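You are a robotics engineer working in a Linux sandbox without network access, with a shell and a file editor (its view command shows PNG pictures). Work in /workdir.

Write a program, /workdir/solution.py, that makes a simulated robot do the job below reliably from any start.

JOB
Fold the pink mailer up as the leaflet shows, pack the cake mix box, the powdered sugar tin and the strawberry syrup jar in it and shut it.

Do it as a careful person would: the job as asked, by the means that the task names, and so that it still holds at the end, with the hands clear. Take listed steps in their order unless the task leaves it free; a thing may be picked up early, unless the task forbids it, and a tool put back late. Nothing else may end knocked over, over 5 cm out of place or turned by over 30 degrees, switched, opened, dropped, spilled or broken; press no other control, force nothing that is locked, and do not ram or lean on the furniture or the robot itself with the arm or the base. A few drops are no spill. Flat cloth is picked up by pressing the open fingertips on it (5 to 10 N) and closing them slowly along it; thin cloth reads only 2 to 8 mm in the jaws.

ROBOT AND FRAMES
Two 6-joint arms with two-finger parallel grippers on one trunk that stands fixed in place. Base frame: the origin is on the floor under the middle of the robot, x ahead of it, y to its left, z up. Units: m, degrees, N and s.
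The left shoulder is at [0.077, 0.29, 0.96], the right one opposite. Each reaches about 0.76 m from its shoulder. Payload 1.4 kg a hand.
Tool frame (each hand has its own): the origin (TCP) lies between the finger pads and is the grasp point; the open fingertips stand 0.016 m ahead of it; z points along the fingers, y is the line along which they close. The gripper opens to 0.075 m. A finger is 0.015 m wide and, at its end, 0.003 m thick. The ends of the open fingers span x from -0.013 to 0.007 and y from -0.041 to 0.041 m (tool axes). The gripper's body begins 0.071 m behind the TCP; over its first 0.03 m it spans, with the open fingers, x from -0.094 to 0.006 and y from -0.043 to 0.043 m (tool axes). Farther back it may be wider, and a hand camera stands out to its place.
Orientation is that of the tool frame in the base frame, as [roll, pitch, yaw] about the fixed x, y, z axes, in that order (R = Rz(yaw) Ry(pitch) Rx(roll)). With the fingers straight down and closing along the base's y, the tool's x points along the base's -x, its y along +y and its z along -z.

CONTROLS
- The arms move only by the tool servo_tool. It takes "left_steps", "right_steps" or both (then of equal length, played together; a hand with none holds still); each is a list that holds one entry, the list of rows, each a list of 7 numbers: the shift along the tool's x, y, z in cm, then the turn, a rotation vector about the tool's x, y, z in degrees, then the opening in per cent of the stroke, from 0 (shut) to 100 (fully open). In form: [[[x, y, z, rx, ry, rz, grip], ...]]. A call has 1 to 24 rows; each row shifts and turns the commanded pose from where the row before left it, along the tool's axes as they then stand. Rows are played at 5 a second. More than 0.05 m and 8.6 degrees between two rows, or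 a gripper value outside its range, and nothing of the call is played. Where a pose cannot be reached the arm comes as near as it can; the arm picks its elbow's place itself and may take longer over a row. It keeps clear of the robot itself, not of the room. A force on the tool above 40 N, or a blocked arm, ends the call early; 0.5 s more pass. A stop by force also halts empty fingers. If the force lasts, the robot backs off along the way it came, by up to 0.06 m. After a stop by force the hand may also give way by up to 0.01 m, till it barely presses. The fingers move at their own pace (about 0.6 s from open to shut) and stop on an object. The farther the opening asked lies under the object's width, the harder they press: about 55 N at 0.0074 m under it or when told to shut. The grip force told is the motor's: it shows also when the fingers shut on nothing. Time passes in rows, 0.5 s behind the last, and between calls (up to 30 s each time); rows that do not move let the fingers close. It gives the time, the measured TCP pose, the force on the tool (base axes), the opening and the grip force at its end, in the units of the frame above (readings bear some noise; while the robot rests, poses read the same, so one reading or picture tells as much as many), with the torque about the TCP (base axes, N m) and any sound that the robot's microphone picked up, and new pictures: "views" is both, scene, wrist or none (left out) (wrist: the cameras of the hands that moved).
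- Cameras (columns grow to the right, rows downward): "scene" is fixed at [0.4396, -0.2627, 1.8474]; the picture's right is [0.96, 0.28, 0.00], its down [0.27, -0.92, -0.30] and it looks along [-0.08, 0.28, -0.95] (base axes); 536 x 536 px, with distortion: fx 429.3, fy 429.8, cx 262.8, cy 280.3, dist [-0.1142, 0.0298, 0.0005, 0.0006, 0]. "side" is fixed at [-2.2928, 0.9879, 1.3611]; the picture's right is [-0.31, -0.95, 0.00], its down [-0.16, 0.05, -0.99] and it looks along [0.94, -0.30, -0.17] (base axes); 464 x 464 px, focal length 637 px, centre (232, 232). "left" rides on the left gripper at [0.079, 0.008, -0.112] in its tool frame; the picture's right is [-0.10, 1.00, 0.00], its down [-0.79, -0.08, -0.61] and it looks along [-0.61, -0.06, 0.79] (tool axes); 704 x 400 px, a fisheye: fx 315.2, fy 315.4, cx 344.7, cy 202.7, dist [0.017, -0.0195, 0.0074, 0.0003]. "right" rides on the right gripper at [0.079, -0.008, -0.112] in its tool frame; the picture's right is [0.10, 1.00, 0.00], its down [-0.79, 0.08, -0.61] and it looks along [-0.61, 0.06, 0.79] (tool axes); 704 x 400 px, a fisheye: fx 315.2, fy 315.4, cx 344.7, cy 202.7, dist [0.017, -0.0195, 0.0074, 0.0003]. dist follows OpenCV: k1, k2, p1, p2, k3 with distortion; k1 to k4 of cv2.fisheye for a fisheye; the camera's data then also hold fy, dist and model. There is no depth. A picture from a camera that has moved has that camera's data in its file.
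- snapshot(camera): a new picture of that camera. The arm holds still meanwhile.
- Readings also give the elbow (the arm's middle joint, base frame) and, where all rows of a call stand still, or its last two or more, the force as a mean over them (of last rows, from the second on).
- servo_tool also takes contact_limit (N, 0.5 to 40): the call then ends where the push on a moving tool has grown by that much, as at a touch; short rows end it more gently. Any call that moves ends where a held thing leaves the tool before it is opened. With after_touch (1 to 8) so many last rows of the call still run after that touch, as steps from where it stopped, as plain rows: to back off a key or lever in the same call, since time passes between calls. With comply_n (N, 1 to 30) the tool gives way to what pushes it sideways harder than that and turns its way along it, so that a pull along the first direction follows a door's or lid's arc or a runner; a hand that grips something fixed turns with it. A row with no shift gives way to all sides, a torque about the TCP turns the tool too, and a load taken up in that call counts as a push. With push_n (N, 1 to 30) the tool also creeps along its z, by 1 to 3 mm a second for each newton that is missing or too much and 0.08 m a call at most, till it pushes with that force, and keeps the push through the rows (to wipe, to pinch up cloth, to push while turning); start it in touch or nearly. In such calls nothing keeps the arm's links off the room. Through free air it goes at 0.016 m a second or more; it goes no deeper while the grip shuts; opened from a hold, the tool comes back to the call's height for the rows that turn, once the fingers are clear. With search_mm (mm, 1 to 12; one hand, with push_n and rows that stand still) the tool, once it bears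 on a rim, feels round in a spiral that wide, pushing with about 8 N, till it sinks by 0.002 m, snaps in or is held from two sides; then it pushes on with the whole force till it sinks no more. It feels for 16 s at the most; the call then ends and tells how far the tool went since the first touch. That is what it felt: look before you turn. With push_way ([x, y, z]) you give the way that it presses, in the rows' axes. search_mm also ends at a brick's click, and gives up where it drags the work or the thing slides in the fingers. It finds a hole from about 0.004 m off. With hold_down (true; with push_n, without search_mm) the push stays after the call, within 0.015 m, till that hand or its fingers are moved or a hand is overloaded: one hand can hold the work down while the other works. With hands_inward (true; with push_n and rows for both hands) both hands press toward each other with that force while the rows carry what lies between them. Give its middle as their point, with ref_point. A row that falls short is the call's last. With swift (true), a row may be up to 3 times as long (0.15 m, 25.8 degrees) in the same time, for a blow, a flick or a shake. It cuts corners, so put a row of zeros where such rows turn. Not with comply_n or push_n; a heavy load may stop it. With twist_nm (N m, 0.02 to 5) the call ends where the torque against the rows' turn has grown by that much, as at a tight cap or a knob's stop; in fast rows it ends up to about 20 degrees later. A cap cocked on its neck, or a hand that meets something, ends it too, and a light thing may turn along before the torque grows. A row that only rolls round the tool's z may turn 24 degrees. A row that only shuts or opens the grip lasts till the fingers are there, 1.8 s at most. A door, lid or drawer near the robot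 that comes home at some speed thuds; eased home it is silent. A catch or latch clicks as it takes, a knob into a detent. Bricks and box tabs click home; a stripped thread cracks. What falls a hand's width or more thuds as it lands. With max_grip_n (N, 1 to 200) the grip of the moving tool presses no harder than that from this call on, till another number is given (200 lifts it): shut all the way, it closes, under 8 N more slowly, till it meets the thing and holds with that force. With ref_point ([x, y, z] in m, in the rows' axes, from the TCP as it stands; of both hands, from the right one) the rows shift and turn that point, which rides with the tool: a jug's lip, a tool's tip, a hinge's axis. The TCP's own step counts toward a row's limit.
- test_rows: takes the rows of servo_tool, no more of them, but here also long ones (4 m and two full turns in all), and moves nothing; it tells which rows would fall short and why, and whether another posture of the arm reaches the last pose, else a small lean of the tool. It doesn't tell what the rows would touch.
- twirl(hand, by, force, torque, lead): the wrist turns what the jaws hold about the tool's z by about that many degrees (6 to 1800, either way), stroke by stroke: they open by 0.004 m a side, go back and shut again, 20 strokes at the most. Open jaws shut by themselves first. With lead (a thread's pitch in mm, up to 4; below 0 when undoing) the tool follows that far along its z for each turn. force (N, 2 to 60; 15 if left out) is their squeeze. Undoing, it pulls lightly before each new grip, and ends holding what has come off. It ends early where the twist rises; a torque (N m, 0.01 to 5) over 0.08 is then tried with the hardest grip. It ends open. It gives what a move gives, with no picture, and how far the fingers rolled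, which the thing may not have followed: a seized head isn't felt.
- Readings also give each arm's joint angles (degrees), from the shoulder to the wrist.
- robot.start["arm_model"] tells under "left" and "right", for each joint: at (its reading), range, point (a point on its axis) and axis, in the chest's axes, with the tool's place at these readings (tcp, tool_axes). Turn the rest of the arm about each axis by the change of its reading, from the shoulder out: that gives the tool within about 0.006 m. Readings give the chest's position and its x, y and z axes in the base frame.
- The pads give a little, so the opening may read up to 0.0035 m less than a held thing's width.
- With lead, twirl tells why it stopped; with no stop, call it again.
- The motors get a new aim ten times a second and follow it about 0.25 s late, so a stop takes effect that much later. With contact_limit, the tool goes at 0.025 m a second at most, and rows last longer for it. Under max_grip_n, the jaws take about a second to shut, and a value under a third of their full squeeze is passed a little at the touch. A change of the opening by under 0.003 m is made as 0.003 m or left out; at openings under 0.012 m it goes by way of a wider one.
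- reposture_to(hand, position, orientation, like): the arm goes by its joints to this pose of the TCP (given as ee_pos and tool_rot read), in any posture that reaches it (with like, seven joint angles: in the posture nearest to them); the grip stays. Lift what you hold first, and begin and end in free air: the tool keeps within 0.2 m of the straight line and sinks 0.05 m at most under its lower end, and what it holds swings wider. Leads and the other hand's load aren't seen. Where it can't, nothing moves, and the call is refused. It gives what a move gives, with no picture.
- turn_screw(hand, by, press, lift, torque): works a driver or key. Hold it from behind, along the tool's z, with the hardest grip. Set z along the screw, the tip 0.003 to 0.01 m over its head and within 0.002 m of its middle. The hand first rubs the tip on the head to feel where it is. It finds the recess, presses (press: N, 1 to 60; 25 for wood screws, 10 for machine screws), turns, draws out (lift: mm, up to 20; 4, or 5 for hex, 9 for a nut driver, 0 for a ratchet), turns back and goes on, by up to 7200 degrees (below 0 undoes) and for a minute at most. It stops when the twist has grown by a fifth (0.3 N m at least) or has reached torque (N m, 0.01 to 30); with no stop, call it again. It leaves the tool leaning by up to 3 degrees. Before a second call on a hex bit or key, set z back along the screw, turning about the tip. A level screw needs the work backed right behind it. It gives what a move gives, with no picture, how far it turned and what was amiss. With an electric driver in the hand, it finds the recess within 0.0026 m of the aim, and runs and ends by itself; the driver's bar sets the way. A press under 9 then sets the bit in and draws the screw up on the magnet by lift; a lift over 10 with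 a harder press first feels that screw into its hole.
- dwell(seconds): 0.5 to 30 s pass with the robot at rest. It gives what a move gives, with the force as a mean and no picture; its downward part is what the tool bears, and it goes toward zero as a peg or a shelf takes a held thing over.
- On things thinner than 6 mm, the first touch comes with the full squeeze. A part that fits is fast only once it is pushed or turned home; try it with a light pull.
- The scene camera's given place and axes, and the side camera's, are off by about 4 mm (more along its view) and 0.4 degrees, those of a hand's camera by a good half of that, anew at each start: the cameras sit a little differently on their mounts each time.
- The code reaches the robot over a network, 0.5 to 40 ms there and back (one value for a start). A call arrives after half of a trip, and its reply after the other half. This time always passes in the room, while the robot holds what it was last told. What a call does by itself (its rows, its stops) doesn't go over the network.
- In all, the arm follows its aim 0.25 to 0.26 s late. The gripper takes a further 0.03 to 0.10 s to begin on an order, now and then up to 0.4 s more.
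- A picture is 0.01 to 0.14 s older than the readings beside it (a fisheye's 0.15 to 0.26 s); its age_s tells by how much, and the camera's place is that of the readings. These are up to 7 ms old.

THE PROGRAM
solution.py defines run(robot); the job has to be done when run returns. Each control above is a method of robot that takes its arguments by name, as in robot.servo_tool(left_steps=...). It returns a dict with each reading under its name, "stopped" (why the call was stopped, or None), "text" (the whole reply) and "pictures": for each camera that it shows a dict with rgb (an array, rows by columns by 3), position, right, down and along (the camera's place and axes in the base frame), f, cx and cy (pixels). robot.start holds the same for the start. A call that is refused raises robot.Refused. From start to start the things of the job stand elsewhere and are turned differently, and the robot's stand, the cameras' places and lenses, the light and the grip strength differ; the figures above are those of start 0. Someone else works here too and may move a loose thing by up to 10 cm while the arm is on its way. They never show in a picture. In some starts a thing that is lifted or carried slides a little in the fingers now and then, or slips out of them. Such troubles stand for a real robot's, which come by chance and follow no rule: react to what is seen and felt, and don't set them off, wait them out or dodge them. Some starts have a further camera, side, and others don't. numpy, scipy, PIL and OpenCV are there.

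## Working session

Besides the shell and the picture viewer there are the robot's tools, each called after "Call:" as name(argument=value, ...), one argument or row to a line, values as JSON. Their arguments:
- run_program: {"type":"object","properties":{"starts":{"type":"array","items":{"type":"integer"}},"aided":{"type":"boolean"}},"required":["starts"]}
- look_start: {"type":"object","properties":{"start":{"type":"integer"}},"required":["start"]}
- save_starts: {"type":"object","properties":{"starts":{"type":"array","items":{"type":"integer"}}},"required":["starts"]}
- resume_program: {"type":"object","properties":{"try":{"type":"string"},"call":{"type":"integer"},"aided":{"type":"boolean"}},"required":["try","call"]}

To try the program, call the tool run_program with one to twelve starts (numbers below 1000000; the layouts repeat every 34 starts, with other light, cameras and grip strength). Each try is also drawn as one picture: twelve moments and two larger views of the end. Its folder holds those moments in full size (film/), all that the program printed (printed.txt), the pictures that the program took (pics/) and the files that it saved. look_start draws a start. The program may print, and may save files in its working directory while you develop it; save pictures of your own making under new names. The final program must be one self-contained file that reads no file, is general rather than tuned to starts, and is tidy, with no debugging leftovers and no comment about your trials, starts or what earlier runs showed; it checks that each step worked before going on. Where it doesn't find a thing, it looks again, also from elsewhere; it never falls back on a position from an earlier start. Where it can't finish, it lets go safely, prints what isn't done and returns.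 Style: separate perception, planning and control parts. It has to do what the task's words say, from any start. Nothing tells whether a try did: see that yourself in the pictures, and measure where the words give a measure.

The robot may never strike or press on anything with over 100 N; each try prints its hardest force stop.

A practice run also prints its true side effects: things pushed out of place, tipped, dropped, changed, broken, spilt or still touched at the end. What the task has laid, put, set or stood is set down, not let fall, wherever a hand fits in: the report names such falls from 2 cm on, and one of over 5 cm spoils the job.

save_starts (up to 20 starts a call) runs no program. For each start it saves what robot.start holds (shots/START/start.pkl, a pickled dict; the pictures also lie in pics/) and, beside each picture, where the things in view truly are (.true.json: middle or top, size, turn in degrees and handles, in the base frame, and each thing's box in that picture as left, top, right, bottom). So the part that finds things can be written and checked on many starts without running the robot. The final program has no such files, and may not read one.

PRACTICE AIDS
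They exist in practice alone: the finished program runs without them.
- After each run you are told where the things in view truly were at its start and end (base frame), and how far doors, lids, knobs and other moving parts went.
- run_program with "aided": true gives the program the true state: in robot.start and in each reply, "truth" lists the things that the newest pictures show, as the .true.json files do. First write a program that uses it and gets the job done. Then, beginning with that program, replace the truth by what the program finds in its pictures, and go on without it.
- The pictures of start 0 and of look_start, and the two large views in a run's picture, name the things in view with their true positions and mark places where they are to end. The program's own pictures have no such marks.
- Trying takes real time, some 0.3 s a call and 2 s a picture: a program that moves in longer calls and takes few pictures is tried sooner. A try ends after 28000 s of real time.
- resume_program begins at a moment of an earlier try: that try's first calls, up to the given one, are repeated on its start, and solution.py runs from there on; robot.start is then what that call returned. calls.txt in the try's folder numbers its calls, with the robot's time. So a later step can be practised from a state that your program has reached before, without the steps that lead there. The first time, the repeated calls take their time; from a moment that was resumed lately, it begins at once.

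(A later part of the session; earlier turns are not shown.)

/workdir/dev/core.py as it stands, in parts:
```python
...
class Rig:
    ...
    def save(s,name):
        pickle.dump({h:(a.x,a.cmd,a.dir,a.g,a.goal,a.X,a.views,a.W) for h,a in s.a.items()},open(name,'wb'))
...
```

View /workdir/runs/097_start301/film.png

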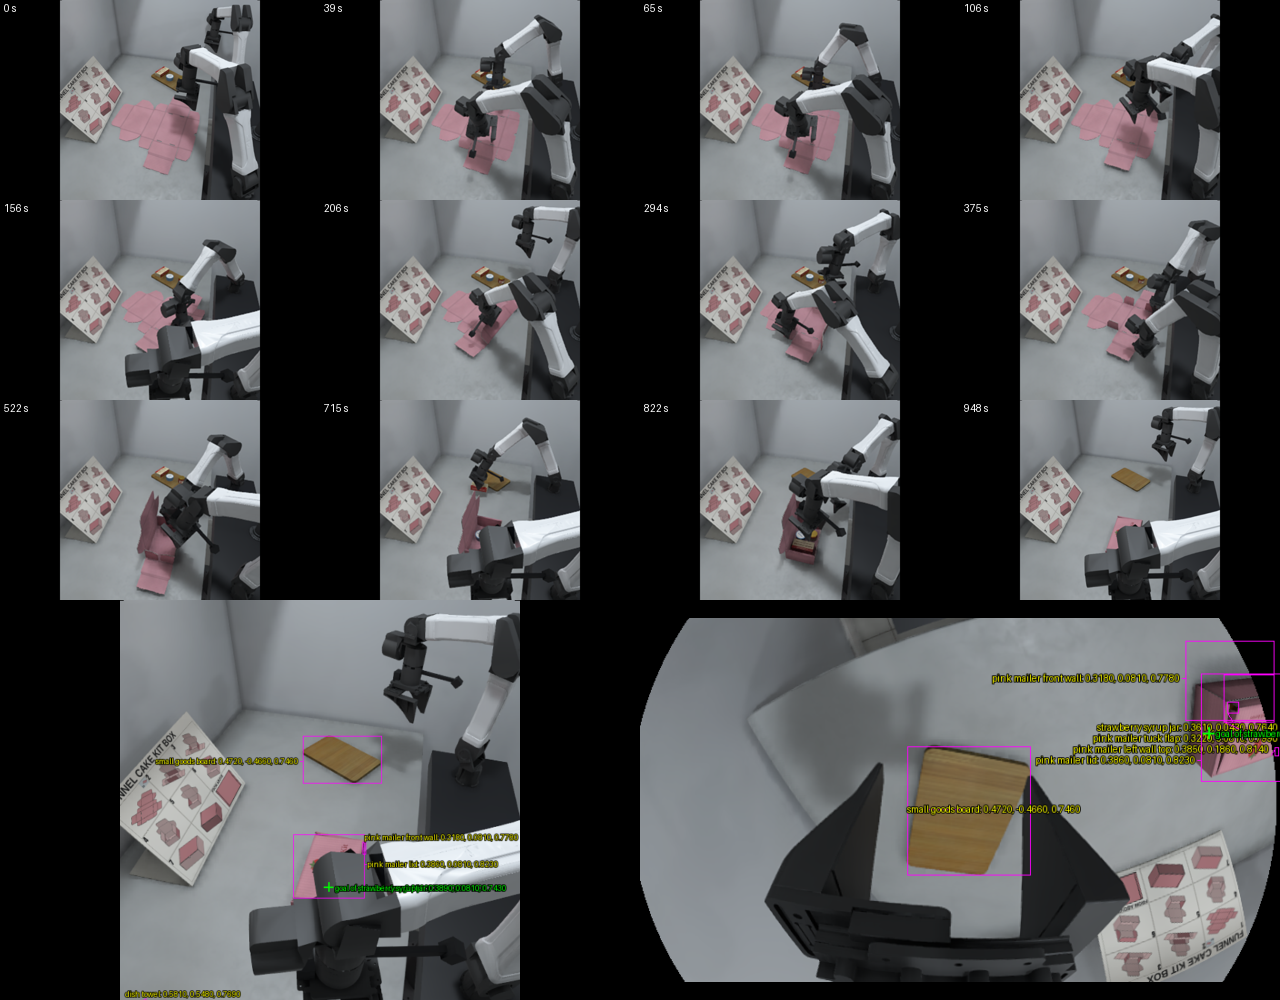

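```bash
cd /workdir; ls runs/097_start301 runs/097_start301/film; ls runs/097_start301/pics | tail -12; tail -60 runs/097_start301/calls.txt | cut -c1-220
```

```text
runs/097_start301:
calls.txt
film
film.png
pics
printed.txt
solution.py

runs/097_start301/film:
00_0s.png
01_39s.png
02_65s.png
03_106s.png
04_156s.png
05_206s.png
06_294s.png
07_375s.png
08_522s.png
09_715s.png
10_822s.png
11_948s.png
871_right.json
871_right.png
890_left.json
890_left.png
891_right.json
891_right.png
895_right.json
895_right.png
949_left.json
949_left.png
950_right.json
950_right.png
841 845.4 s snapshot
842 870.8 s test_rows
843 874.1 s servo_tool
844 874.1 s snapshot
845 875.3 s test_rows
846 876.6 s servo_tool
847 876.6 s test_rows
848 877.5 s servo_tool
849 877.6 s test_rows
850 882.3 s servo_tool
851 882.3 s test_rows
852 883.0 s servo_tool
853 883.1 s test_rows
854 887.4 s servo_tool
855 887.4 s test_rows
856 888.7 s servo_tool
857 888.7 s test_rows
858 889.6 s servo_tool
859 889.6 s test_rows
860 890.6 s servo_tool
861 890.6 s test_rows
862 892.1 s servo_tool
863 892.1 s test_rows
864 893.0 s servo_tool
865 893.0 s test_rows
866 894.1 s servo_tool
867 895.5 s test_rows
868 900.2 s servo_tool
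869 900.2 s test_rows
870 902.3 s servo_tool
871 902.3 s test_rows
872 903.9 s servo_tool
873 903.9 s test_rows
874 905.2 s servo_tool
875 905.2 s test_rows
876 908.3 s servo_tool
877 908.3 s test_rows
878 910.2 s servo_tool
879 910.2 s test_rows
880 912.0 s servo_tool
881 912.0 s test_rows
882 913.8 s servo_tool
883 913.8 s test_rows
884 916.2 s servo_tool
885 916.2 s test_rows
886 918.5 s servo_tool
887 918.6 s test_rows
888 920.8 s servo_tool
889 920.8 s test_rows
890 922.1 s servo_tool
891 922.1 s test_rows
892 923.6 s servo_tool
893 923.6 s test_rows
894 927.2 s servo_tool
895 927.4 s test_rows
896 930.9 s servo_tool
897 930.9 s snapshot
898 931.0 s snapshot
899 944.4 s test_rows
900 947.7 s servo_tool
```

```bash
cd /workdir; grep -n "def shut" -A95 src/j_moves.py
```

```text
523:    def shut(self):
524-        """Bends the flap, swings the lid down and tucks the flap in behind the front wall."""
525-        plan = lid_plan(self.planner)
526-        if len(plan.options) == 2:
527-            hand, ways = self.twist(plan)
528-        else:
529-            (hand, ways), = self.approach(lambda _: plan).items()
530-            self.move({hand: ways[1:3]}, step=8, hold=1, max_grip_n=200)
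531-        M = self.mailer.pose
532-        for part in [ways[3:5], ways[5:7], ways[7:9]] + [[w] for w in ways[9:-2] + [ways[-3].pressing(M, (0, 0, -15))]]:
533-            self.move({hand: part}, step=8, hold=1)
534-            self.note('tuck', M, hand, truth=1)  # dev
535-            if self.arms[hand].miss()[2] < -18:
536-                raise Trouble('the lid does not go down')
537-        self.move({hand: [ways[-3].moved(M), *ways[-2:]]})
538-        self.eyes.expect({'lid': 90, 'flap': 90}, 3)
```

```bash
cd /workdir; python3 - <<'E'
from PIL import Image
import glob
def last(run,n):
    fs=sorted(glob.glob(f'runs/{run}/pics/*.png'),key=lambda f:int(f.split('/')[-1].split('_')[0]))
    return fs[-n:]
fs=last('097_start301',4)+last('097_start304',4)
print(fs)
ims=[Image.open(f) for f in fs]
W=Image.new('RGB',(704*2,400*4))
for i,im in enumerate(ims): W.paste(im,((i%2)*704,(i//2)*400))
W.save('v/a.png')
E
grep -n "def lid_plan" -B3 -A75 src/f1_steps.py; sed -n 495,522p src/j_moves.py
```

```text
['runs/097_start301/pics/891_right.png', 'runs/097_start301/pics/895_right.png', 'runs/097_start301/pics/949_left.png', 'runs/097_start301/pics/950_right.png', 'runs/097_start304/pics/929_right.png', 'runs/097_start304/pics/933_right.png', 'runs/097_start304/pics/993_left.png', 'runs/097_start304/pics/994_right.png']
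541-    return [fold[0].moved(fold[0].pose, z=-35)] + fold + swing + home + [home[-1].moved(M, z=70), home[-1].moved(M, y=-40, z=125)]
542-
543-
544:def lid_plan(planner):
545-    """One hand turns the flap level, unless it rests so, and the other one takes it over from there."""
546-    mailer, plans = planner.mailer, [Plan(planner.floor)]
547-    level = mailer.angle('flap') > 62 or mailer.angle('lid') > 22
548-    rest = max(mailer.angle('lid'), 3) if level else 3
549-    for (hand, side), last in product(zip(HANDS, (-1, 1)), [min(mailer.angle('flap'), 120)] if level else (80, 70)):
550-        shut = planner.best([Option(0.004 * (skew + final) + 0.002 * along, hand, lid_ways, rest, last, side * along, side * skew, side * final)
551-                             for along, skew, final in product((15, 30), (26, 33, 40), (8, 16, 26))])
552-        if level:
553-            plans.append(shut)
554-        elif shut.options:
555-            beside = planner.rate(hand, shut.ways(mailer)[hand][:3])[1]
556-            twists = [Option(0.003 * skew + 0.002 * abs(along - 50), OTHER[hand], twist_ways, -side * along, -side * skew, last)
557-                      for along, skew in product((50, 65, 35), (32, 42, 50))]
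558-            twist = planner.best([o for o in twists if arms_gap(planner.rate(o.hand, o.ways(mailer)[-3:])[1], beside) > 0.5])
559-            if twist.options:
560-                plans.append(Plan(min(shut.value, twist.value) - 0.02 * (80 - last), twist.options + shut.options))
561-    return max(plans, key=lambda p: p.value)
562-
563-
564-def drag_ways(mailer, place, camera, lean, target):
565-    """Shut fingertips press on the base and go along with it to the target pose."""
566-    over, down = hold_ways(mailer, place, camera, lean, DRAG_PRESS, [])
567-    motions = [blend(mailer.pose, target, t) @ inverse(mailer.pose) for t in np.linspace(0, 1, 4)]
568-    ways = [replace(down, pose=m @ down.pose, carry=m) for m in motions]
569-    return [over] + ways + [ways[-1].moved(target, z=45)]
570-
571-
572-def drag_plan(planner, target):
573-    places = [(140, 0), (130, -30), (140, 35), (90, -40), (75, 30), (80, 110), (70, 200)]
574-    left, right = (hold_options(planner.mailer.pose, hand, [(side * x, y) for x, y in places], drag_ways, target) for hand, side in zip(HANDS, (-1, 1)))
575-    first = []
576-    for _ in range(4):
577-        first += planner.best([o for o in right if o not in first]).options
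578-    return planner.best_pair(first, left)
579-
580-
581-def side_ways(mailer, side):
582-    down = astride(mailer, side, 30, 30)
583-    return [down.moved(down.pose, z=-75), down]
584-
585-
586-def carry_ways(mailer, target, make, *args):
587-    """Jaws that take a wall in the way that `make` gives, and go along with it to the target pose."""
588-    over, down = make(mailer, *args)
589-    motions = [blend(mailer.pose, target, t) @ inverse(mailer.pose) for t in np.linspace(0, 1, 4)]
590-    return [over, down] + [replace(down, pose=m @ down.pose, carry=m) for m in motions] + [replace(over, pose=motions[-1] @ over.pose, carry=motions[-1])]
591-
592-
593-def carry_plan(planner, target):
594-    """Slides the mailer by a rolled side that no wing stands over, or else by the front wall if that stands."""
595-    mailer = planner.mailer
596-    rolled = [side for side in SIDES if mailer.angle(('outer', side)) > 70]
597-    grasps = [Option(0, HANDS[side > 0], side_ways, side) for side in rolled if mailer.angle(('wing', side)) < 15]
598-    if len(rolled) != 1 and mailer.angle('front') > 60:
599-        size = (52, 24) if rolled else (45, 40)
600-        grasps += [Option(o.cost + 0.1 * len(rolled), o.hand, o.make, *o.args) for o in clamp_options(mailer.angle('front'), (0, 35, -35, 65, -65), [], *size)]
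601-    return planner.best([Option(o.cost, o.hand, carry_ways, target, o.make, *o.args) for o in grasps])

    def twist(self, plan):
        """Turns the flap level, and hands it over to the hand that will shut the lid. Gives that hand and its waypoints."""
        (other, turning), = self.approach(lambda _: Plan(plan.value, plan.options[:1])).items()
        hand, ways, M = OTHER[other], plan.options[1].ways(self.mailer), self.mailer.pose
        self.move({other: [turning[1]]}, hold=1)
        self.rig.settle([other], 2)
        if self.rig.grip(other, 0) < 1.2:
            raise Trouble('the jaws missed the flap')
        self.note('gripped', M, other, truth=1)  # dev
        self.move({other: turning[2:-2]}, step=15, hold=2)
        self.note('twist', M, other, truth=1)  # dev
        self.eyes.expect(turning[-3].angles, 5)
        self.go({hand: ways[0]})
        self.note('come', M, hand, other, truth=1)  # dev
        self.move({hand: [ways[1]]}, hold=1, max_grip_n=200)
        self.rig.settle([hand], 2)
        self.note('over', M, hand, other, truth=1)  # dev
        self.move({hand: [ways[2]], other: [turning[-3].moved(M)]}, step=6, hold=1)
        self.note('both', M, hand, other, truth=1)  # dev
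        self.rig.grip(other, turning[-2].width)
        self.note('open', M, hand, other, truth=1)  # dev
        self.move({other: turning[-1:]}, step=20)
        self.note('alone', M, hand, other, truth=1)  # dev
        self.go({other: PARKED[other]})
        self.note('parked', M, hand, truth=1)  # dev
        return hand, ways
```

View /workdir/v/a.png

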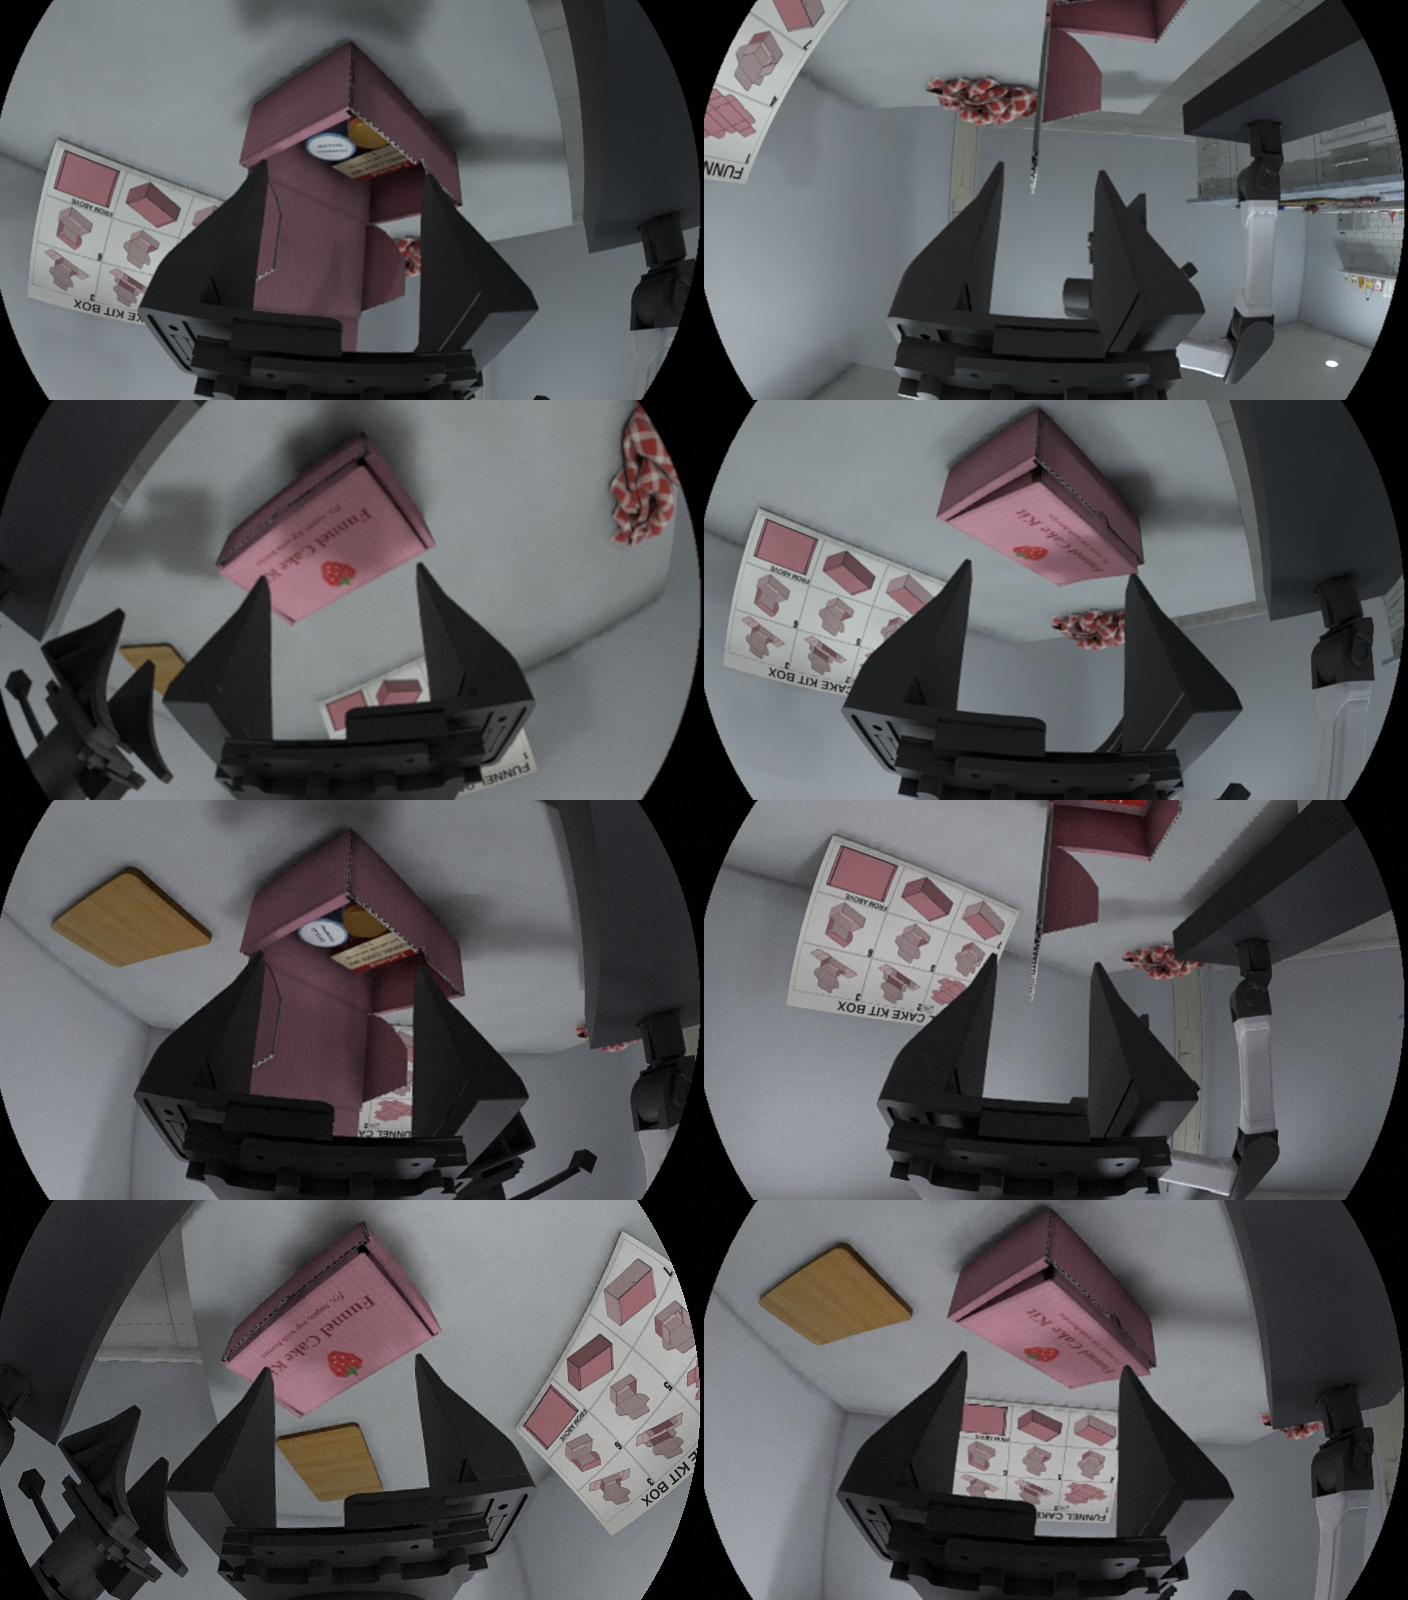

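```bash
cd /workdir; cat src/c_mailer.py; cat src/e_eyes.py
```

```text
# ---------------------------------------------------------------------------------------------
# Model of the mailer
# Its frame lies on the table under the middle of the base: x to the right, y toward the lid.
# A side is 1 (right) or -1 (left). A crease's angle is 0 when flat and 90 in the finished box.
# ---------------------------------------------------------------------------------------------

CARD = 3
SIDES = (1, -1)


@dataclass
class Panel:
    parent: object
    crease: tuple       # a point on the crease, in the flat blank
    outward: float      # heading from the crease to the free edge
    length: float
    outline: list


def _panels():
    def both(half):
        return half + [(-x, y) for x, y in half[::-1]]

    panels = {
        'base': Panel(None, (0, 0), 0, 0, both([(108.2, -66.5), (108.2, 66.5)])),
        'front': Panel('base', (0, -66.5), -90, 73, both([(1, -128.5), (7, -131), (11, -139.2), (105, -139.2), (105, -66.5)])),
        'back': Panel('base', (0, 66.5), 90, 73, both([(105, 66.5), (105, 139.4)])),
        'lid': Panel('back', (0, 139.4), 90, 130, both([(97, 139.4), (97, 269.5)])),
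        'flap': Panel('lid', (0, 269.5), 90, 66.5, both([(92, 269.5), (92, 320), (88, 330), (78, 336)]))}
    for s in SIDES:
        for name, parent, crease, length, outline in [
                ('front ear', 'front', (105, -100), 62,
                 [(105, -137.5), (141, -135.5), (167, -121), (167, -74), (164, -70), (105, -70)]),
                ('back ear', 'back', (105, 100), 62,
                 [(105, 70), (164, 70), (167, 74), (167, 121), (141, 135.5), (105, 137.5)]),
                ('outer', 'base', (108.2, 0), 73, [(108.2, -66.8), (181.3, -66.8), (181.3, 66.8), (108.2, 66.8)]),
                ('rim', ('outer', s), (181.3, 0), 6.7, [(181.3, -66.8), (188, -63), (188, 63), (181.3, 66.8)]),
                ('inner', ('rim', s), (188, 0), 71,
                 [(188, -63), (259, -60), (259, -46), (262, -44), (262, -24), (259, -22),
                  (259, 22), (262, 24), (262, 44), (259, 46), (259, 60), (188, 63)]),
                ('wing', 'lid', (97, 218), 64,
                 [(97, 141), (117, 149), (133, 159.5), (146, 174), (161, 197), (161, 240), (97, 262)])]:
            panels[name, s] = Panel(parent, (s * crease[0], crease[1]), 90 - 90 * s, length,
                                    [(s * x, y) for x, y in outline[::s]])
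    return panels


PANELS = _panels()
NAMES = list(PANELS)
LID_PANELS = [NAMES.index(name) for name in ('lid', 'flap', ('wing', 1), ('wing', -1))]


def edge_lines(outline, count=12):
    """Lines (a, b, c) round an outline's hull; a x + b y + c is how far a point lies outside of each."""
    lines = ConvexHull(outline).equations
    return np.resize(lines, (count, 3))


def outside(points, edges):
    """How far points lie outside of an outline that is given by its lines."""
    return (points[..., :2] @ edges[:, :2].T + edges[:, 2]).max(-1)


EDGES = np.array([edge_lines(p.outline) for p in PANELS.values()])


@dataclass
class Mailer:
    pose: np.ndarray
    angles: dict = field(default_factory=dict)

    def angle(self, name):
        return self.angles.get(name, 0.0)

    def bent(self, angles):
        return Mailer(self.pose, {**self.angles, **angles})

    def frames(self):
        """For each panel, the motion from its place in the flat blank to its place in the room."""
        frames = {}
        for name, p in PANELS.items():
            frames[name] = frames.get(p.parent, self.pose)
            if self.angle(name):
                axis = np.array([sin(p.outward), -cos(p.outward), 0])
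                frames[name] = frames[name] @ about(turn(axis * self.angle(name)), (*p.crease, CARD / 2))
        return frames

    def holds(self, block):
        """Whether a thing stands on the base."""
        return outside(apply(inverse(self.pose), block.corners()), EDGES[0]).max() < 4

    def crease(self, name):
        """A frame under a crease, fixed to the parent panel: x along it, the flat panel toward -y."""
        p = PANELS[name]
        return self.frames()[p.parent] @ frame(rz(p.outward + 90), (*p.crease, 0))


class Block:
    """An upright box or cylinder; its frame lies in the middle of its foot."""

    def __init__(self, name, pose, size, round_=False):
        self.name, self.pose, self.size, self.round = name, pose, np.array(size, float), round_
        turns = np.arange(0, 360, 30)
        self.outline = self.size[:2] / 2 * (np.c_[cos(turns), sin(turns)] if round_ else [(1, 1), (-1, 1), (-1, -1), (1, -1)])
        self.edges = edge_lines(self.outline)
        self.packed = None      # its pose in the mailer's frame, once it is in there

    def at(self, pose):
        return Block(self.name, pose, self.size, self.round)

    def corners(self):
        return apply(self.pose, [(x, y, z) for z in (0, self.size[2]) for x, y in self.outline])

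    def ring(self, height):
        """Points round the outline at a height, and their outward normals."""
        if self.round:
            turns = np.arange(0, 360, 12)
            normals = np.c_[cos(turns), sin(turns), 0 * turns]
            return normals * (self.size / 2 - LID_STEP * (height > LID_FOOT)) + (0, 0, height), normals
        points = np.vstack([np.linspace(a, b, int(np.sqrt(np.linalg.norm(b - a))) + 2)[1:-1]
                            for a, b in zip(self.outline, np.roll(self.outline, -1, 0))])
        normals = np.trunc(points / self.size[:2] * 2.001)
        return np.c_[points, np.full(len(points), height)], np.c_[normals, np.zeros(len(points))]


BOARD = Block('board', shift(560, -200, TABLE), (260, 160, 12))
GOODS = [Block('cake', np.eye(4), (54, 105, 28)), Block('tin', np.eye(4), (55, 55, 28), True), Block('jar', np.eye(4), (45, 45, 43), True)]
LEAFLET = Block('leaflet', frame(rz(-70), (750, 350, TABLE)), (424, 170, 265))
SHEET = frame(rx(60), (0, -85, 0))      # the leaflet's face, in its frame
LID_FOOT, LID_STEP = 33, 1.8    # the height at which the jar's lid begins, and by how much its radius is less
# ---------------------------------------------------------------------------------------------
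# Perception: looking
# ---------------------------------------------------------------------------------------------

SURE = 0.42     # the quality from which a thing counts as found


class Eyes:
    """Takes pictures with the hands' cameras, and keeps what the arms and the planner know up to date."""

    def __init__(self, rig, planner):
        self.rig, self.planner, self.tracker = rig, planner, Tracker()
        self.greys = {hand: [] for hand in HANDS}
        self.publish()

    def view(self, hand, picture=None):
        arms, greys = self.rig.arms, self.greys[hand]
        view = View(picture or self.rig.picture(hand), arms[hand], arms[OTHER[hand]], np.median(greys, axis=0) if len(greys) > 4 else None)
        greys += [view.grey] * (len(greys) <= 4)
        return view

    def publish(self):
        for hand, arm in self.rig.arms.items():
            arm.recalibrate(self.tracker.state[Tracker.ERRORS[hand]])
        self.planner.mailer = self.tracker.mailer()
        for block in self.planner.blocks:
            if block.packed is not None:
                block.pose = self.planner.mailer.pose @ block.packed

    def expect(self, angles, doubt):
        for name, angle in angles.items():
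            self.tracker.bent(name, angle, doubt)
        self.publish()

    def pushed(self, shift_by, turn_by, bend_by=0.0, pose=None):
        self.tracker.shaken(shift_by, turn_by, bend_by, pose)
        self.publish()

    def follow(self, views, loose=(), reach=130):
        """Corrects what is known of the mailer; tells whether the views show it within `reach` of where it was."""
        self.tracker.shaken(0.3, 0.1, 0.1)
        seen = self.tracker.correct(views, loose, reach)
        self.publish()
        return seen

    def decide(self, views, cases):
        """Follows the mailer on each of several assumptions about its creases, and keeps what the views bear out best."""
        results = []
        for angles in cases:
            tracker = deepcopy(self.tracker)
            for name, angle in angles.items():
                tracker.bent(name, angle, 8)
            tracker.correct(views)
            found, due = tracker.support(views)
            results.append((found - 0.55 * due, tracker))
        self.tracker = max(results, key=lambda r: r[0])[1]
        self.publish()

    def discover(self, views):
        """Seeks the flat blank anywhere in front of the robot."""
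        self.tracker = Tracker()
        seen = self.tracker.correct(views, (), 350, 180)
        self.publish()
        return seen

    def find(self, block, views, reach, spin, rise=0):
        """Seeks a thing round where it was; if the views show it, it is noted there. Gives the quality,
        with an allowance for a thing in the box, whose walls shade and hide a part of it."""
        found, quality = max((find_block(block, view, reach, spin, self.tracker.random, rise) for view in views), key=lambda f: f[1], default=(block, 0))
        quality *= 1.7 if block.name in PLACES and self.planner.mailer.holds(found) else 1
        if quality > SURE:
            block.pose = found.pose
        return quality

    def take_stock(self, views):
        """Seeks the leaflet and the board, and the goods on that."""
        mailer = self.planner.mailer
        leaflet, board = LEAFLET.at(mailer.pose @ shift(y=450)), BOARD.at(BOARD.pose)
        qualities = {leaflet: self.find(leaflet, [view.without(mailer) for view in views], 320, 55), board: self.find(board, views, 400, 90)}
        self.planner.blocks = [block for block, quality in qualities.items() if quality > SURE]
        if qualities[board] > SURE:
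            self.find_goods(GOODS, views)

    def find_goods(self, goods, views):
        """Seeks goods on the board; gives those that the views do not show."""
        board, missing = self.planner.block('board'), []
        for good in goods:
            sought = good.at(board.pose @ shift(z=board.size[2]))
            if self.find(sought, views, 135, 180) <= SURE:
                missing.append(good)
            elif good.name in [block.name for block in self.planner.blocks]:
                self.planner.block(good.name).pose = sought.pose
            else:
                self.planner.blocks.append(sought)
        return missing

    def mark_table(self):
        """Notes the part of the table that things are seen to stand on."""
        feet = [apply(self.planner.mailer.pose, RIM_POINT)] + [block.corners() for block in self.planner.blocks]
        self.planner.table = ConvexHull(np.vstack(feet)[:, :2]).equations
```

```bash
cd /workdir; sed -n 505,542p src/f1_steps.py; cat dev/lab.py; cat tools/exp; cat tools/ed.py
```

```text
def over_lid(mailer, along, skew, lid, flap, lean, slack):
    """Jaws across the crease between lid and flap: one tip on the flap, the other `slack` off the lid."""
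    angles = {'lid': lid, 'flap': flap}
    frames, F = mailer.bent(angles).frames(), mailer.pose @ frame(rx(lean))
    point = apply(frames['flap'], (along, 269.5 + FLAP_GRIP, 0))
    width = apply(inverse(frames['lid']), point)[2] / -(frames['lid'][:3, 2] @ F[:3, 1]) + slack
    camera = 90 - 90 * np.sign(skew)
    return way(F, apply(inverse(F), point), camera, (skew, 0), width, int(cos(camera)), angles=angles, touch=('lid', 'flap'), room=5)


def lid_ways(mailer, rest, first, along, skew, final, tuck=128):
    """The jaws bend the flap under the lid, swing the lid down by it and lead the flap in behind the front
    wall. Then the lower fingertip comes off, and the upper one takes the lid home. At first the lid
    leans at `rest` and the flap stands at `first`."""
    M, more = mailer.pose, min(rest - 3, 42)
    fold = [over_lid(mailer, along, skew, rest, first, 0.6 * more, 27).moved(M @ frame(rx(more)), z=14)]
    for lid, flap, slack, force in [(5, first + 3, 27, (0.3, -5)), (8, 96, 26, (0.7, -5.5)), (7, 114, 26, (1, -5.5)),
                                    (5, tuck + 4, 22, (1, -4.5)), (6, tuck + 3, 0, (0.5, -3))]:
        w = over_lid(mailer, along, skew, lid + more, max(flap, first + 3), 0.6 * more, slack)
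        fold.append(w.pressing(M @ frame(rx(more)), (0, *force)))
    spot = apply(inverse(mailer.bent(fold[-1].angles).frames()['lid']) @ fold[-1].pose, fold[-1].at * (1, -1, 1))

    def on_lid(lid, flap, gap, press):
        angles = {'lid': lid, 'flap': flap}
        frames = mailer.bent(angles).frames()
        upper = apply(inverse(M) @ frames['lid'], spot)
        lower = apply(inverse(M) @ frames['flap'], (along, 269.5 + np.interp(gap, [0, 25], [FLAP_GRIP, 12]), -gap))
        _, y, z = upper - lower
        F = M @ frame(rx(np.degrees(np.arctan2(z, y))), upper)
        w = way(F, (0, 0, 0), 90 - 90 * np.sign(skew), (np.interp(lid, [10, 60], [skew, final]), 0), np.hypot(y, z), -np.sign(skew),
                angles=angles, touch=('lid', 'flap'), room=4)
        return w.pressing(M, (0, 0, -press), w.at * (1, gap > 0, 1))

    swing = [on_lid(max(lid, more + 8), *state)
             for lid, *state in [(18, tuck + 2, 0, 2.2), (33, tuck + 1, 0, 2.4), (47, tuck, 0, 2.6), (59, tuck - 3, 0, 3), (68, 115, 0, 3)]]
    home = [on_lid(*state) for state in [(70, 105, 4, 3), (73, 101, 14, 3), (81, 96, 24, 3.5), (90, 90, 25, 4)]]
    return [fold[0].moved(fold[0].pose, z=-35)] + fold + swing + home + [home[-1].moved(M, z=70), home[-1].moved(M, y=-40, z=125)]

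import sys,os,pickle,glob,time,traceback
sys.path[:0]=['/workdir/dev','/workdir/tools']
for f in sorted(glob.glob('/workdir/src/*.py')): exec(compile(open(f).read(),f,'exec'))
from PIL import Image
np.set_printoptions(precision=1,suppress=True,linewidth=190)
TN={'front wall':'front','back wall':'back','lid':'lid','front flap':'flap','flap':'flap','lid flap':'flap','tuck flap':'flap'}
for s_,n_ in((1,'right'),(-1,'left')):
    for a_,b_ in(('front ear',)*2,('back ear',)*2,('outer wall','outer'),('wall top','rim'),('inner wall','inner'),('lid wing','wing'),('wing','wing')): TN[n_+' '+a_]=(b_,s_)
def vec(v): return '('+','.join('%.0f'%x for x in v).replace('-0','0')+')'
def short(n): return n[:2] if isinstance(n,str) else 'lr'[n[1]>0]+'.'+''.join(w[:2] for w in n[0].split())
def true_mailer(things,old=None):
    T={t['name'].replace('pink mailer ',''):t for t in things}; ang=dict(old.angles) if old else {}
    for k,t in T.items():
        if 'now' in t: ang[TN[k]]=t['now']
    A=[];B=[]
    for k,v in{'front wall':(0,-66.5),'back wall':(0,66.5),'right outer wall':(108.2,0),'left outer wall':(-108.2,0),'pink mailer':(0,0)}.items():
        if k in T: A.append(v); B.append(np.array(T[k].get('pivot',T[k]['centre'])[:2])*1000)
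    if len(A)<2: return Mailer(old.pose,ang) if old else None
    A=np.array(A);B=np.array(B);a=A-A.mean(0);b=B-B.mean(0)
    th=np.degrees(np.arctan2((a[:,0]*b[:,1]-a[:,1]*b[:,0]).sum(),(a*b).sum()))
    return Mailer(frame(rz(th),[*(B.mean(0)-rz(th)[:2,:2]@A.mean(0)),740]),ang)
def describe(m): return 'M(%.0f,%.0f,%.1f) '%(*m.pose[:2,3],heading(m.pose))+' '.join('%s=%.0f'%(short(k),v) for k,v in m.angles.items() if abs(v)>1.5)
class Tap:
    """wraps robot: keeps truth, numbers calls, saves pictures with state"""
    def __init__(s,robot): s.r=robot; s.start=robot.start; s.Refused=robot.Refused; s.m=None; s.n=s.m_n=0; s.things={}; s.rig=None; s.note(robot.start)
    def note(s,r):
        if 't' in r: s.last=r
        if r.get('truth'):
            s.m=true_mailer(r['truth'],s.m); s.things.update({t['name']:t for t in r['truth']})
    def __getattr__(s,k):
        def f(**a):
            r=getattr(s.r,k)(**a); s.n+=1; s.m_n=s.n if k=='servo_tool' else s.m_n; s.note(r) if k!='test_rows' else 0
            if k=='test_rows' and 'row ' in r['text'][6:] and 'short' in r['text']: print('!?',s.last['t'],*[l[:1]+' '+l[l.find('(row'):][:85] for l in r['text'].split('\n') if 'short' in l])
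            if k!='test_rows':
                if r['stopped'] or 'short' in r['text']: print('!!',r['t'],(r['stopped'] or '').split(';')[0][11:],*[l[-75:] for l in r['text'].split('\n') if 'short' in l])
            for l in r['text'].split('\n'):
                if any(k in l.lower() for k in('sound','hear','click','thud','microph')): print('    %.1f'%s.last['t'],k[:4],l)
            return r
        return f
class LabEyes(Eyes):
    def view(s,hand,picture=None):
        picture=picture or s.rig.picture(hand); v=Eyes.view(s,hand,picture); s.count=getattr(s,'count',0)+1; v.tag='%03d%s'%(s.count,hand[0]); t=s.rig.robot
        pickle.dump((picture,s.rig.arms,hand,s.greys[hand],s.tracker.state,s.tracker.cov,t.m,t.things,s.planner.blocks),open('v_%s.pkl'%v.tag,'wb')); return v
    def tell(s,tag,views,ok,before):
        m,t=s.planner.mailer,s.rig.robot.m; o=[]; c=place_of(m.pose)-before
        sup=[(v.tag,*s.tracker.support([v])) for v in views]; o+=['%s:%d/%d'%x for x in sup if not ok or x[1]<.8*x[2] or x[2]<40]
        if np.abs(c*(1,1,2)).max()>7: o.append('c'+vec(c))
        if t:
            d=place_of(m.pose)-place_of(t.pose)
            if np.abs((d-getattr(s,'d',99))*(1,1,2)).max()>4: s.d=d; o.append('d'+vec(d))
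            e={n:m.angle(n)-t.angle(n) for n in NAMES[1:]}
            for k in SIDES: e['inner',k]+=e.pop(('rim',k))
            o+=['%s%+.0f'%(short(n),x) for n,x in e.items() if abs(x)>2.5+2*(kind(n)=='inner')]
        news=s.job.news(None if t else m)
        if o or news or not ok: print('  ',views[0].tag[:3],'' if ok else 'FAILED',*o,'|',news)
    def follow(s,views,loose=(),reach=130):
        b=place_of(s.planner.mailer.pose); ok=Eyes.follow(s,views,loose,reach); s.tell('look',views,ok,b); return ok
    def discover(s,views):
        b=place_of(s.planner.mailer.pose); ok=Eyes.discover(s,views); s.tell('discover',views,ok,b); return ok
    def find(s,block,views,*a):
        b=place_of(block.pose); q=Eyes.find(s,block,views,*a); t=[t for n,t in s.rig.robot.things.items() if block.name in n.split() and 'centre' in t]
        print('   find',block.name,views[-1].tag,'%.2f'%q,vec(np.r_[place_of(block.pose),block.pose[2,3]-740]),*['d'+vec(block.pose[:2,3]-1000*np.array(t['centre'][:2])) for t in t[:1]]); return q
class Lab(Job):
    def __init__(s,robot,run=None,call=0,stop=99,probe=True,pre=''):
        sys.stdout=open('log.txt','w',buffering=1); s.robot=Tap(robot); s.pre=pre; s.stop,s.probe,s.seen,s.first,s.clock=stop,probe,[],0,time.process_time()
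        Job.__init__(s,Rig(s.robot)); s.eyes=LabEyes(s.rig,s.planner); s.eyes.job=s; s.rig.trace=lambda h,x: s.note('  x'+vec(x),s.mailer.pose,h,truth=s.probe>1)
        if run:
            t=robot.start['t']; f=min(glob.glob('/workdir/runs/%s*/st_*.pkl'%run),key=lambda f:abs(float(f.split('st_')[-1][:-4])-t))
            arms,s.robot.m,s.robot.n,s.robot.things,s.eyes.tracker,s.eyes.greys,s.eyes.count,pl,s.first,more=pickle.load(open(f,'rb')); print('resume',t,f[-13:],'step',s.first)
            s.robot.n=s.robot.m_n=call or s.robot.n; s.eyes.tracker.locked=getattr(s.eyes.tracker,'locked',set()); s.arms.update(arms); vars(s.planner).update(pl); vars(s).update(more); s.eyes.publish()
    def save(s):
        pickle.dump((s.arms,s.robot.m,s.robot.m_n,s.robot.things,s.eyes.tracker,s.eyes.greys,getattr(s.eyes,'count',0),{k:v for k,v in vars(s.planner).items() if k!='arms'},s.k,
                     {k:v for k,v in vars(s).items() if k in('home',)}),open('st_%.1f.pkl'%s.robot.last['t'],'wb'))
    def begin(s,k,step,args):
        s.k=k; s.save(); print('== %d %s%s t=%.0f call %d cpu %.0f'%(k,step.__name__,args,s.robot.last['t'],s.robot.m_n,time.process_time()-s.clock))
        if k>=s.stop: raise SystemExit
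    def attempt(s,move,*a):
        s.save(); print(' -%d'%s.robot.m_n,end=''); return Job.attempt(s,move,*a)
    def play(s):
        try: s.made,s.shunned,s.k=[],[],s.first; exec(s.pre,globals(),{'s':s}); s.work(s.first)
        except SystemExit: pass
        except Exception: print(traceback.format_exc()[-900:])
        print('END t=%.0f'%s.robot.last['t'],describe(s.robot.m) if s.robot.m else '')
    def news(s,m=None):
        m=m or s.robot.m; o=[]; seen=s.seen=s.seen or {'p':0}
        if np.abs((place_of(m.pose)-seen['p'])*(1,1,2)).max()>3.5: seen['p']=place_of(m.pose); o.append('M'+vec(seen['p']))
        for n in NAMES[1:]:
            if abs(m.angle(n)-seen.get(n,0))>1.6: seen[n]=m.angle(n); o.append('%s=%.0f'%(short(n),seen[n]))
        return ' '.join(o)
    def note(s,tag,*a,truth=0):
        if not a or isinstance(a[0],Way): return print(' ',tag,' || '.join(show(s.planner,w) for w in a))
        if truth and s.probe and s.robot.m: s.robot.snapshot(camera='scene')
        if s.probe>2: print('pic',s.robot.n+1); s.robot.snapshot(camera=a[1])
        F,o=a[0],''
        for h in a[1:]:
            r=s.arms[h]; o+=' %s e%s F%s w%.1f g%.0f'%(h[0].upper(),vec(-r.miss()@F[:3,:3]),vec(r.force@F[:3,:3]),r.width,s.robot.last[h+'_grip_force'])
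        print('    ',tag,o,'|',s.news() if s.robot.m else '',*(['%.1f/%.1f/%.1f'%(s.robot.m.angle(('outer',k)),s.robot.m.angle(('rim',k)),sum(s.robot.m.angle((n,k)) for n in('outer','rim','inner'))) for k in [SIDES[HANDS.index(a[1])]*-1]] if truth>1 and s.robot.m else []))
def load_view(f):
    pic,arms,hand,greys,state,cov,m,things,blocks=pickle.load(open(f,'rb')); tr=Tracker(); tr.state,tr.cov=state,cov
    v=View(pic,arms[hand],arms[OTHER[hand]],np.median(greys,axis=0) if len(greys)>4 else None); v.pic=pic; v.things=things; v.blocks=blocks; return v,tr,m
def guarded(f):
    def run(robot):
        try: f(robot)
        except Exception: print(traceback.format_exc()[-700:])
    return run
def fake(x,y,yaw,angles={}):
    arms={}
    for h in HANDS:
        T=PARKED[h].pose; arms[h]=Arm(h,{h+'_tool_rot':Rotation.from_matrix(T[:3,:3]).as_euler('xyz',degrees=True),h+'_ee_pos':T[:3,3]/1000,h+'_force':[0,0,0],h+'_gripper_width':0})
    p=Planner(arms); p.mailer=Mailer(frame(rz(yaw),(x,y,740)),dict(angles)); return p
def show(p,w):
    T=inverse(p.mailer.pose)@w.pose; z=-T[:3,2]; t=np.degrees(np.arccos(z[2])); return '%s cam%.0f lean%s'%(vec(apply(T,w.at)),heading(T),vec(z[:2]/max(np.hypot(*z[:2]),1e-9)*t))
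def why(p,hand,ways):
    """worst joint room, plate gap and nearest panel"""
    o=[]
    for i,w in enumerate(ways):
        st=Stance(p.arms[hand],w); q=np.degrees(p.arms[hand].joints(w.pose)[0]); m=p.mailer.bent(w.angles)
        c=st.clearance(m,p.blocks,w.touch,1); who=''
        if c<12:
            hp=hand_points(w.width); pts=np.vstack([apply(w.pose,hp),st.true[HAND_BALLS:]]); rad=np.r_[np.zeros(len(hp)),RADII[HAND_BALLS:]]; b=(1e9,'')
            for k,(n,F) in enumerate(m.frames().items()):
                l=apply(inverse(F),pts); g=np.hypot((l[:,:2]@EDGES[k][:,:2].T+EDGES[k][:,2]).max(1).clip(0),l[:,2]-1.5)-rad
                if n in w.touch or (w.touch and F[2,2]>.99 and abs(F[2,3]-740)<10): g[:2*len(FINGER)]=1e9
                j=g.argmin(); b=min(b,(g[j],short(n)+':'+(str(hp[j].astype(int).tolist()).replace(' ','') if j<len(hp) else 'B%d'%(j-len(hp)+HAND_BALLS))))
            who='%.0f'%c+(b[1] if b[0]-3<c+.5 else 'table')
        j=np.minimum(q-np.degrees(LOW),np.degrees(HIGH)-q).argmin()
        e=('j%d=%.0f/r%.0f'%(j,q[j],st.room) if st.room<7 else 'plate%.1f'%st.ease() if st.ease()<1 else '')
        if e or who: o.append('%d[%s %s]'%(i,e,who))
    return ' '.join(o)
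def why2(p,hand,ways,other):
    b=Stance(p.arms[OTHER[hand]],other); o=[]
    for i,w in enumerate(ways):
        a=Stance(p.arms[hand],w); g=np.minimum(cdist(a.read,b.read),cdist(a.true,b.true))-RADII[:,None]-RADII
        if g.min()<12: o.append('%d[%.0f %d-%d]'%(i,g.min(),*np.unravel_index(g.argmin(),g.shape)))
    return ' '.join(o)
#!/bin/bash
# exp "ARGS of Lab" : writes a dev solution.py
cat > /workdir/solution.py <<F
import os; os.environ['OMP_NUM_THREADS']=os.environ['OPENBLAS_NUM_THREADS']='1'
import sys; sys.path.insert(0,'/workdir/dev')
from lab import *
def run(robot): Lab(robot,$1).play()
F
def edit(p,*pairs):
    p='/workdir/'+p; s=open(p).read()
    for a,b in pairs:
        assert s.count(a)>=1,(p,a); s=s.replace(a,b)
    open(p,'w').write(s)
def sub(p,a,b,new):
    p='/workdir/'+p; s=open(p).read(); i=s.index(a); j=s.index(b,i) if b else len(s); open(p,'w').write(s[:i]+new+s[j:])
```

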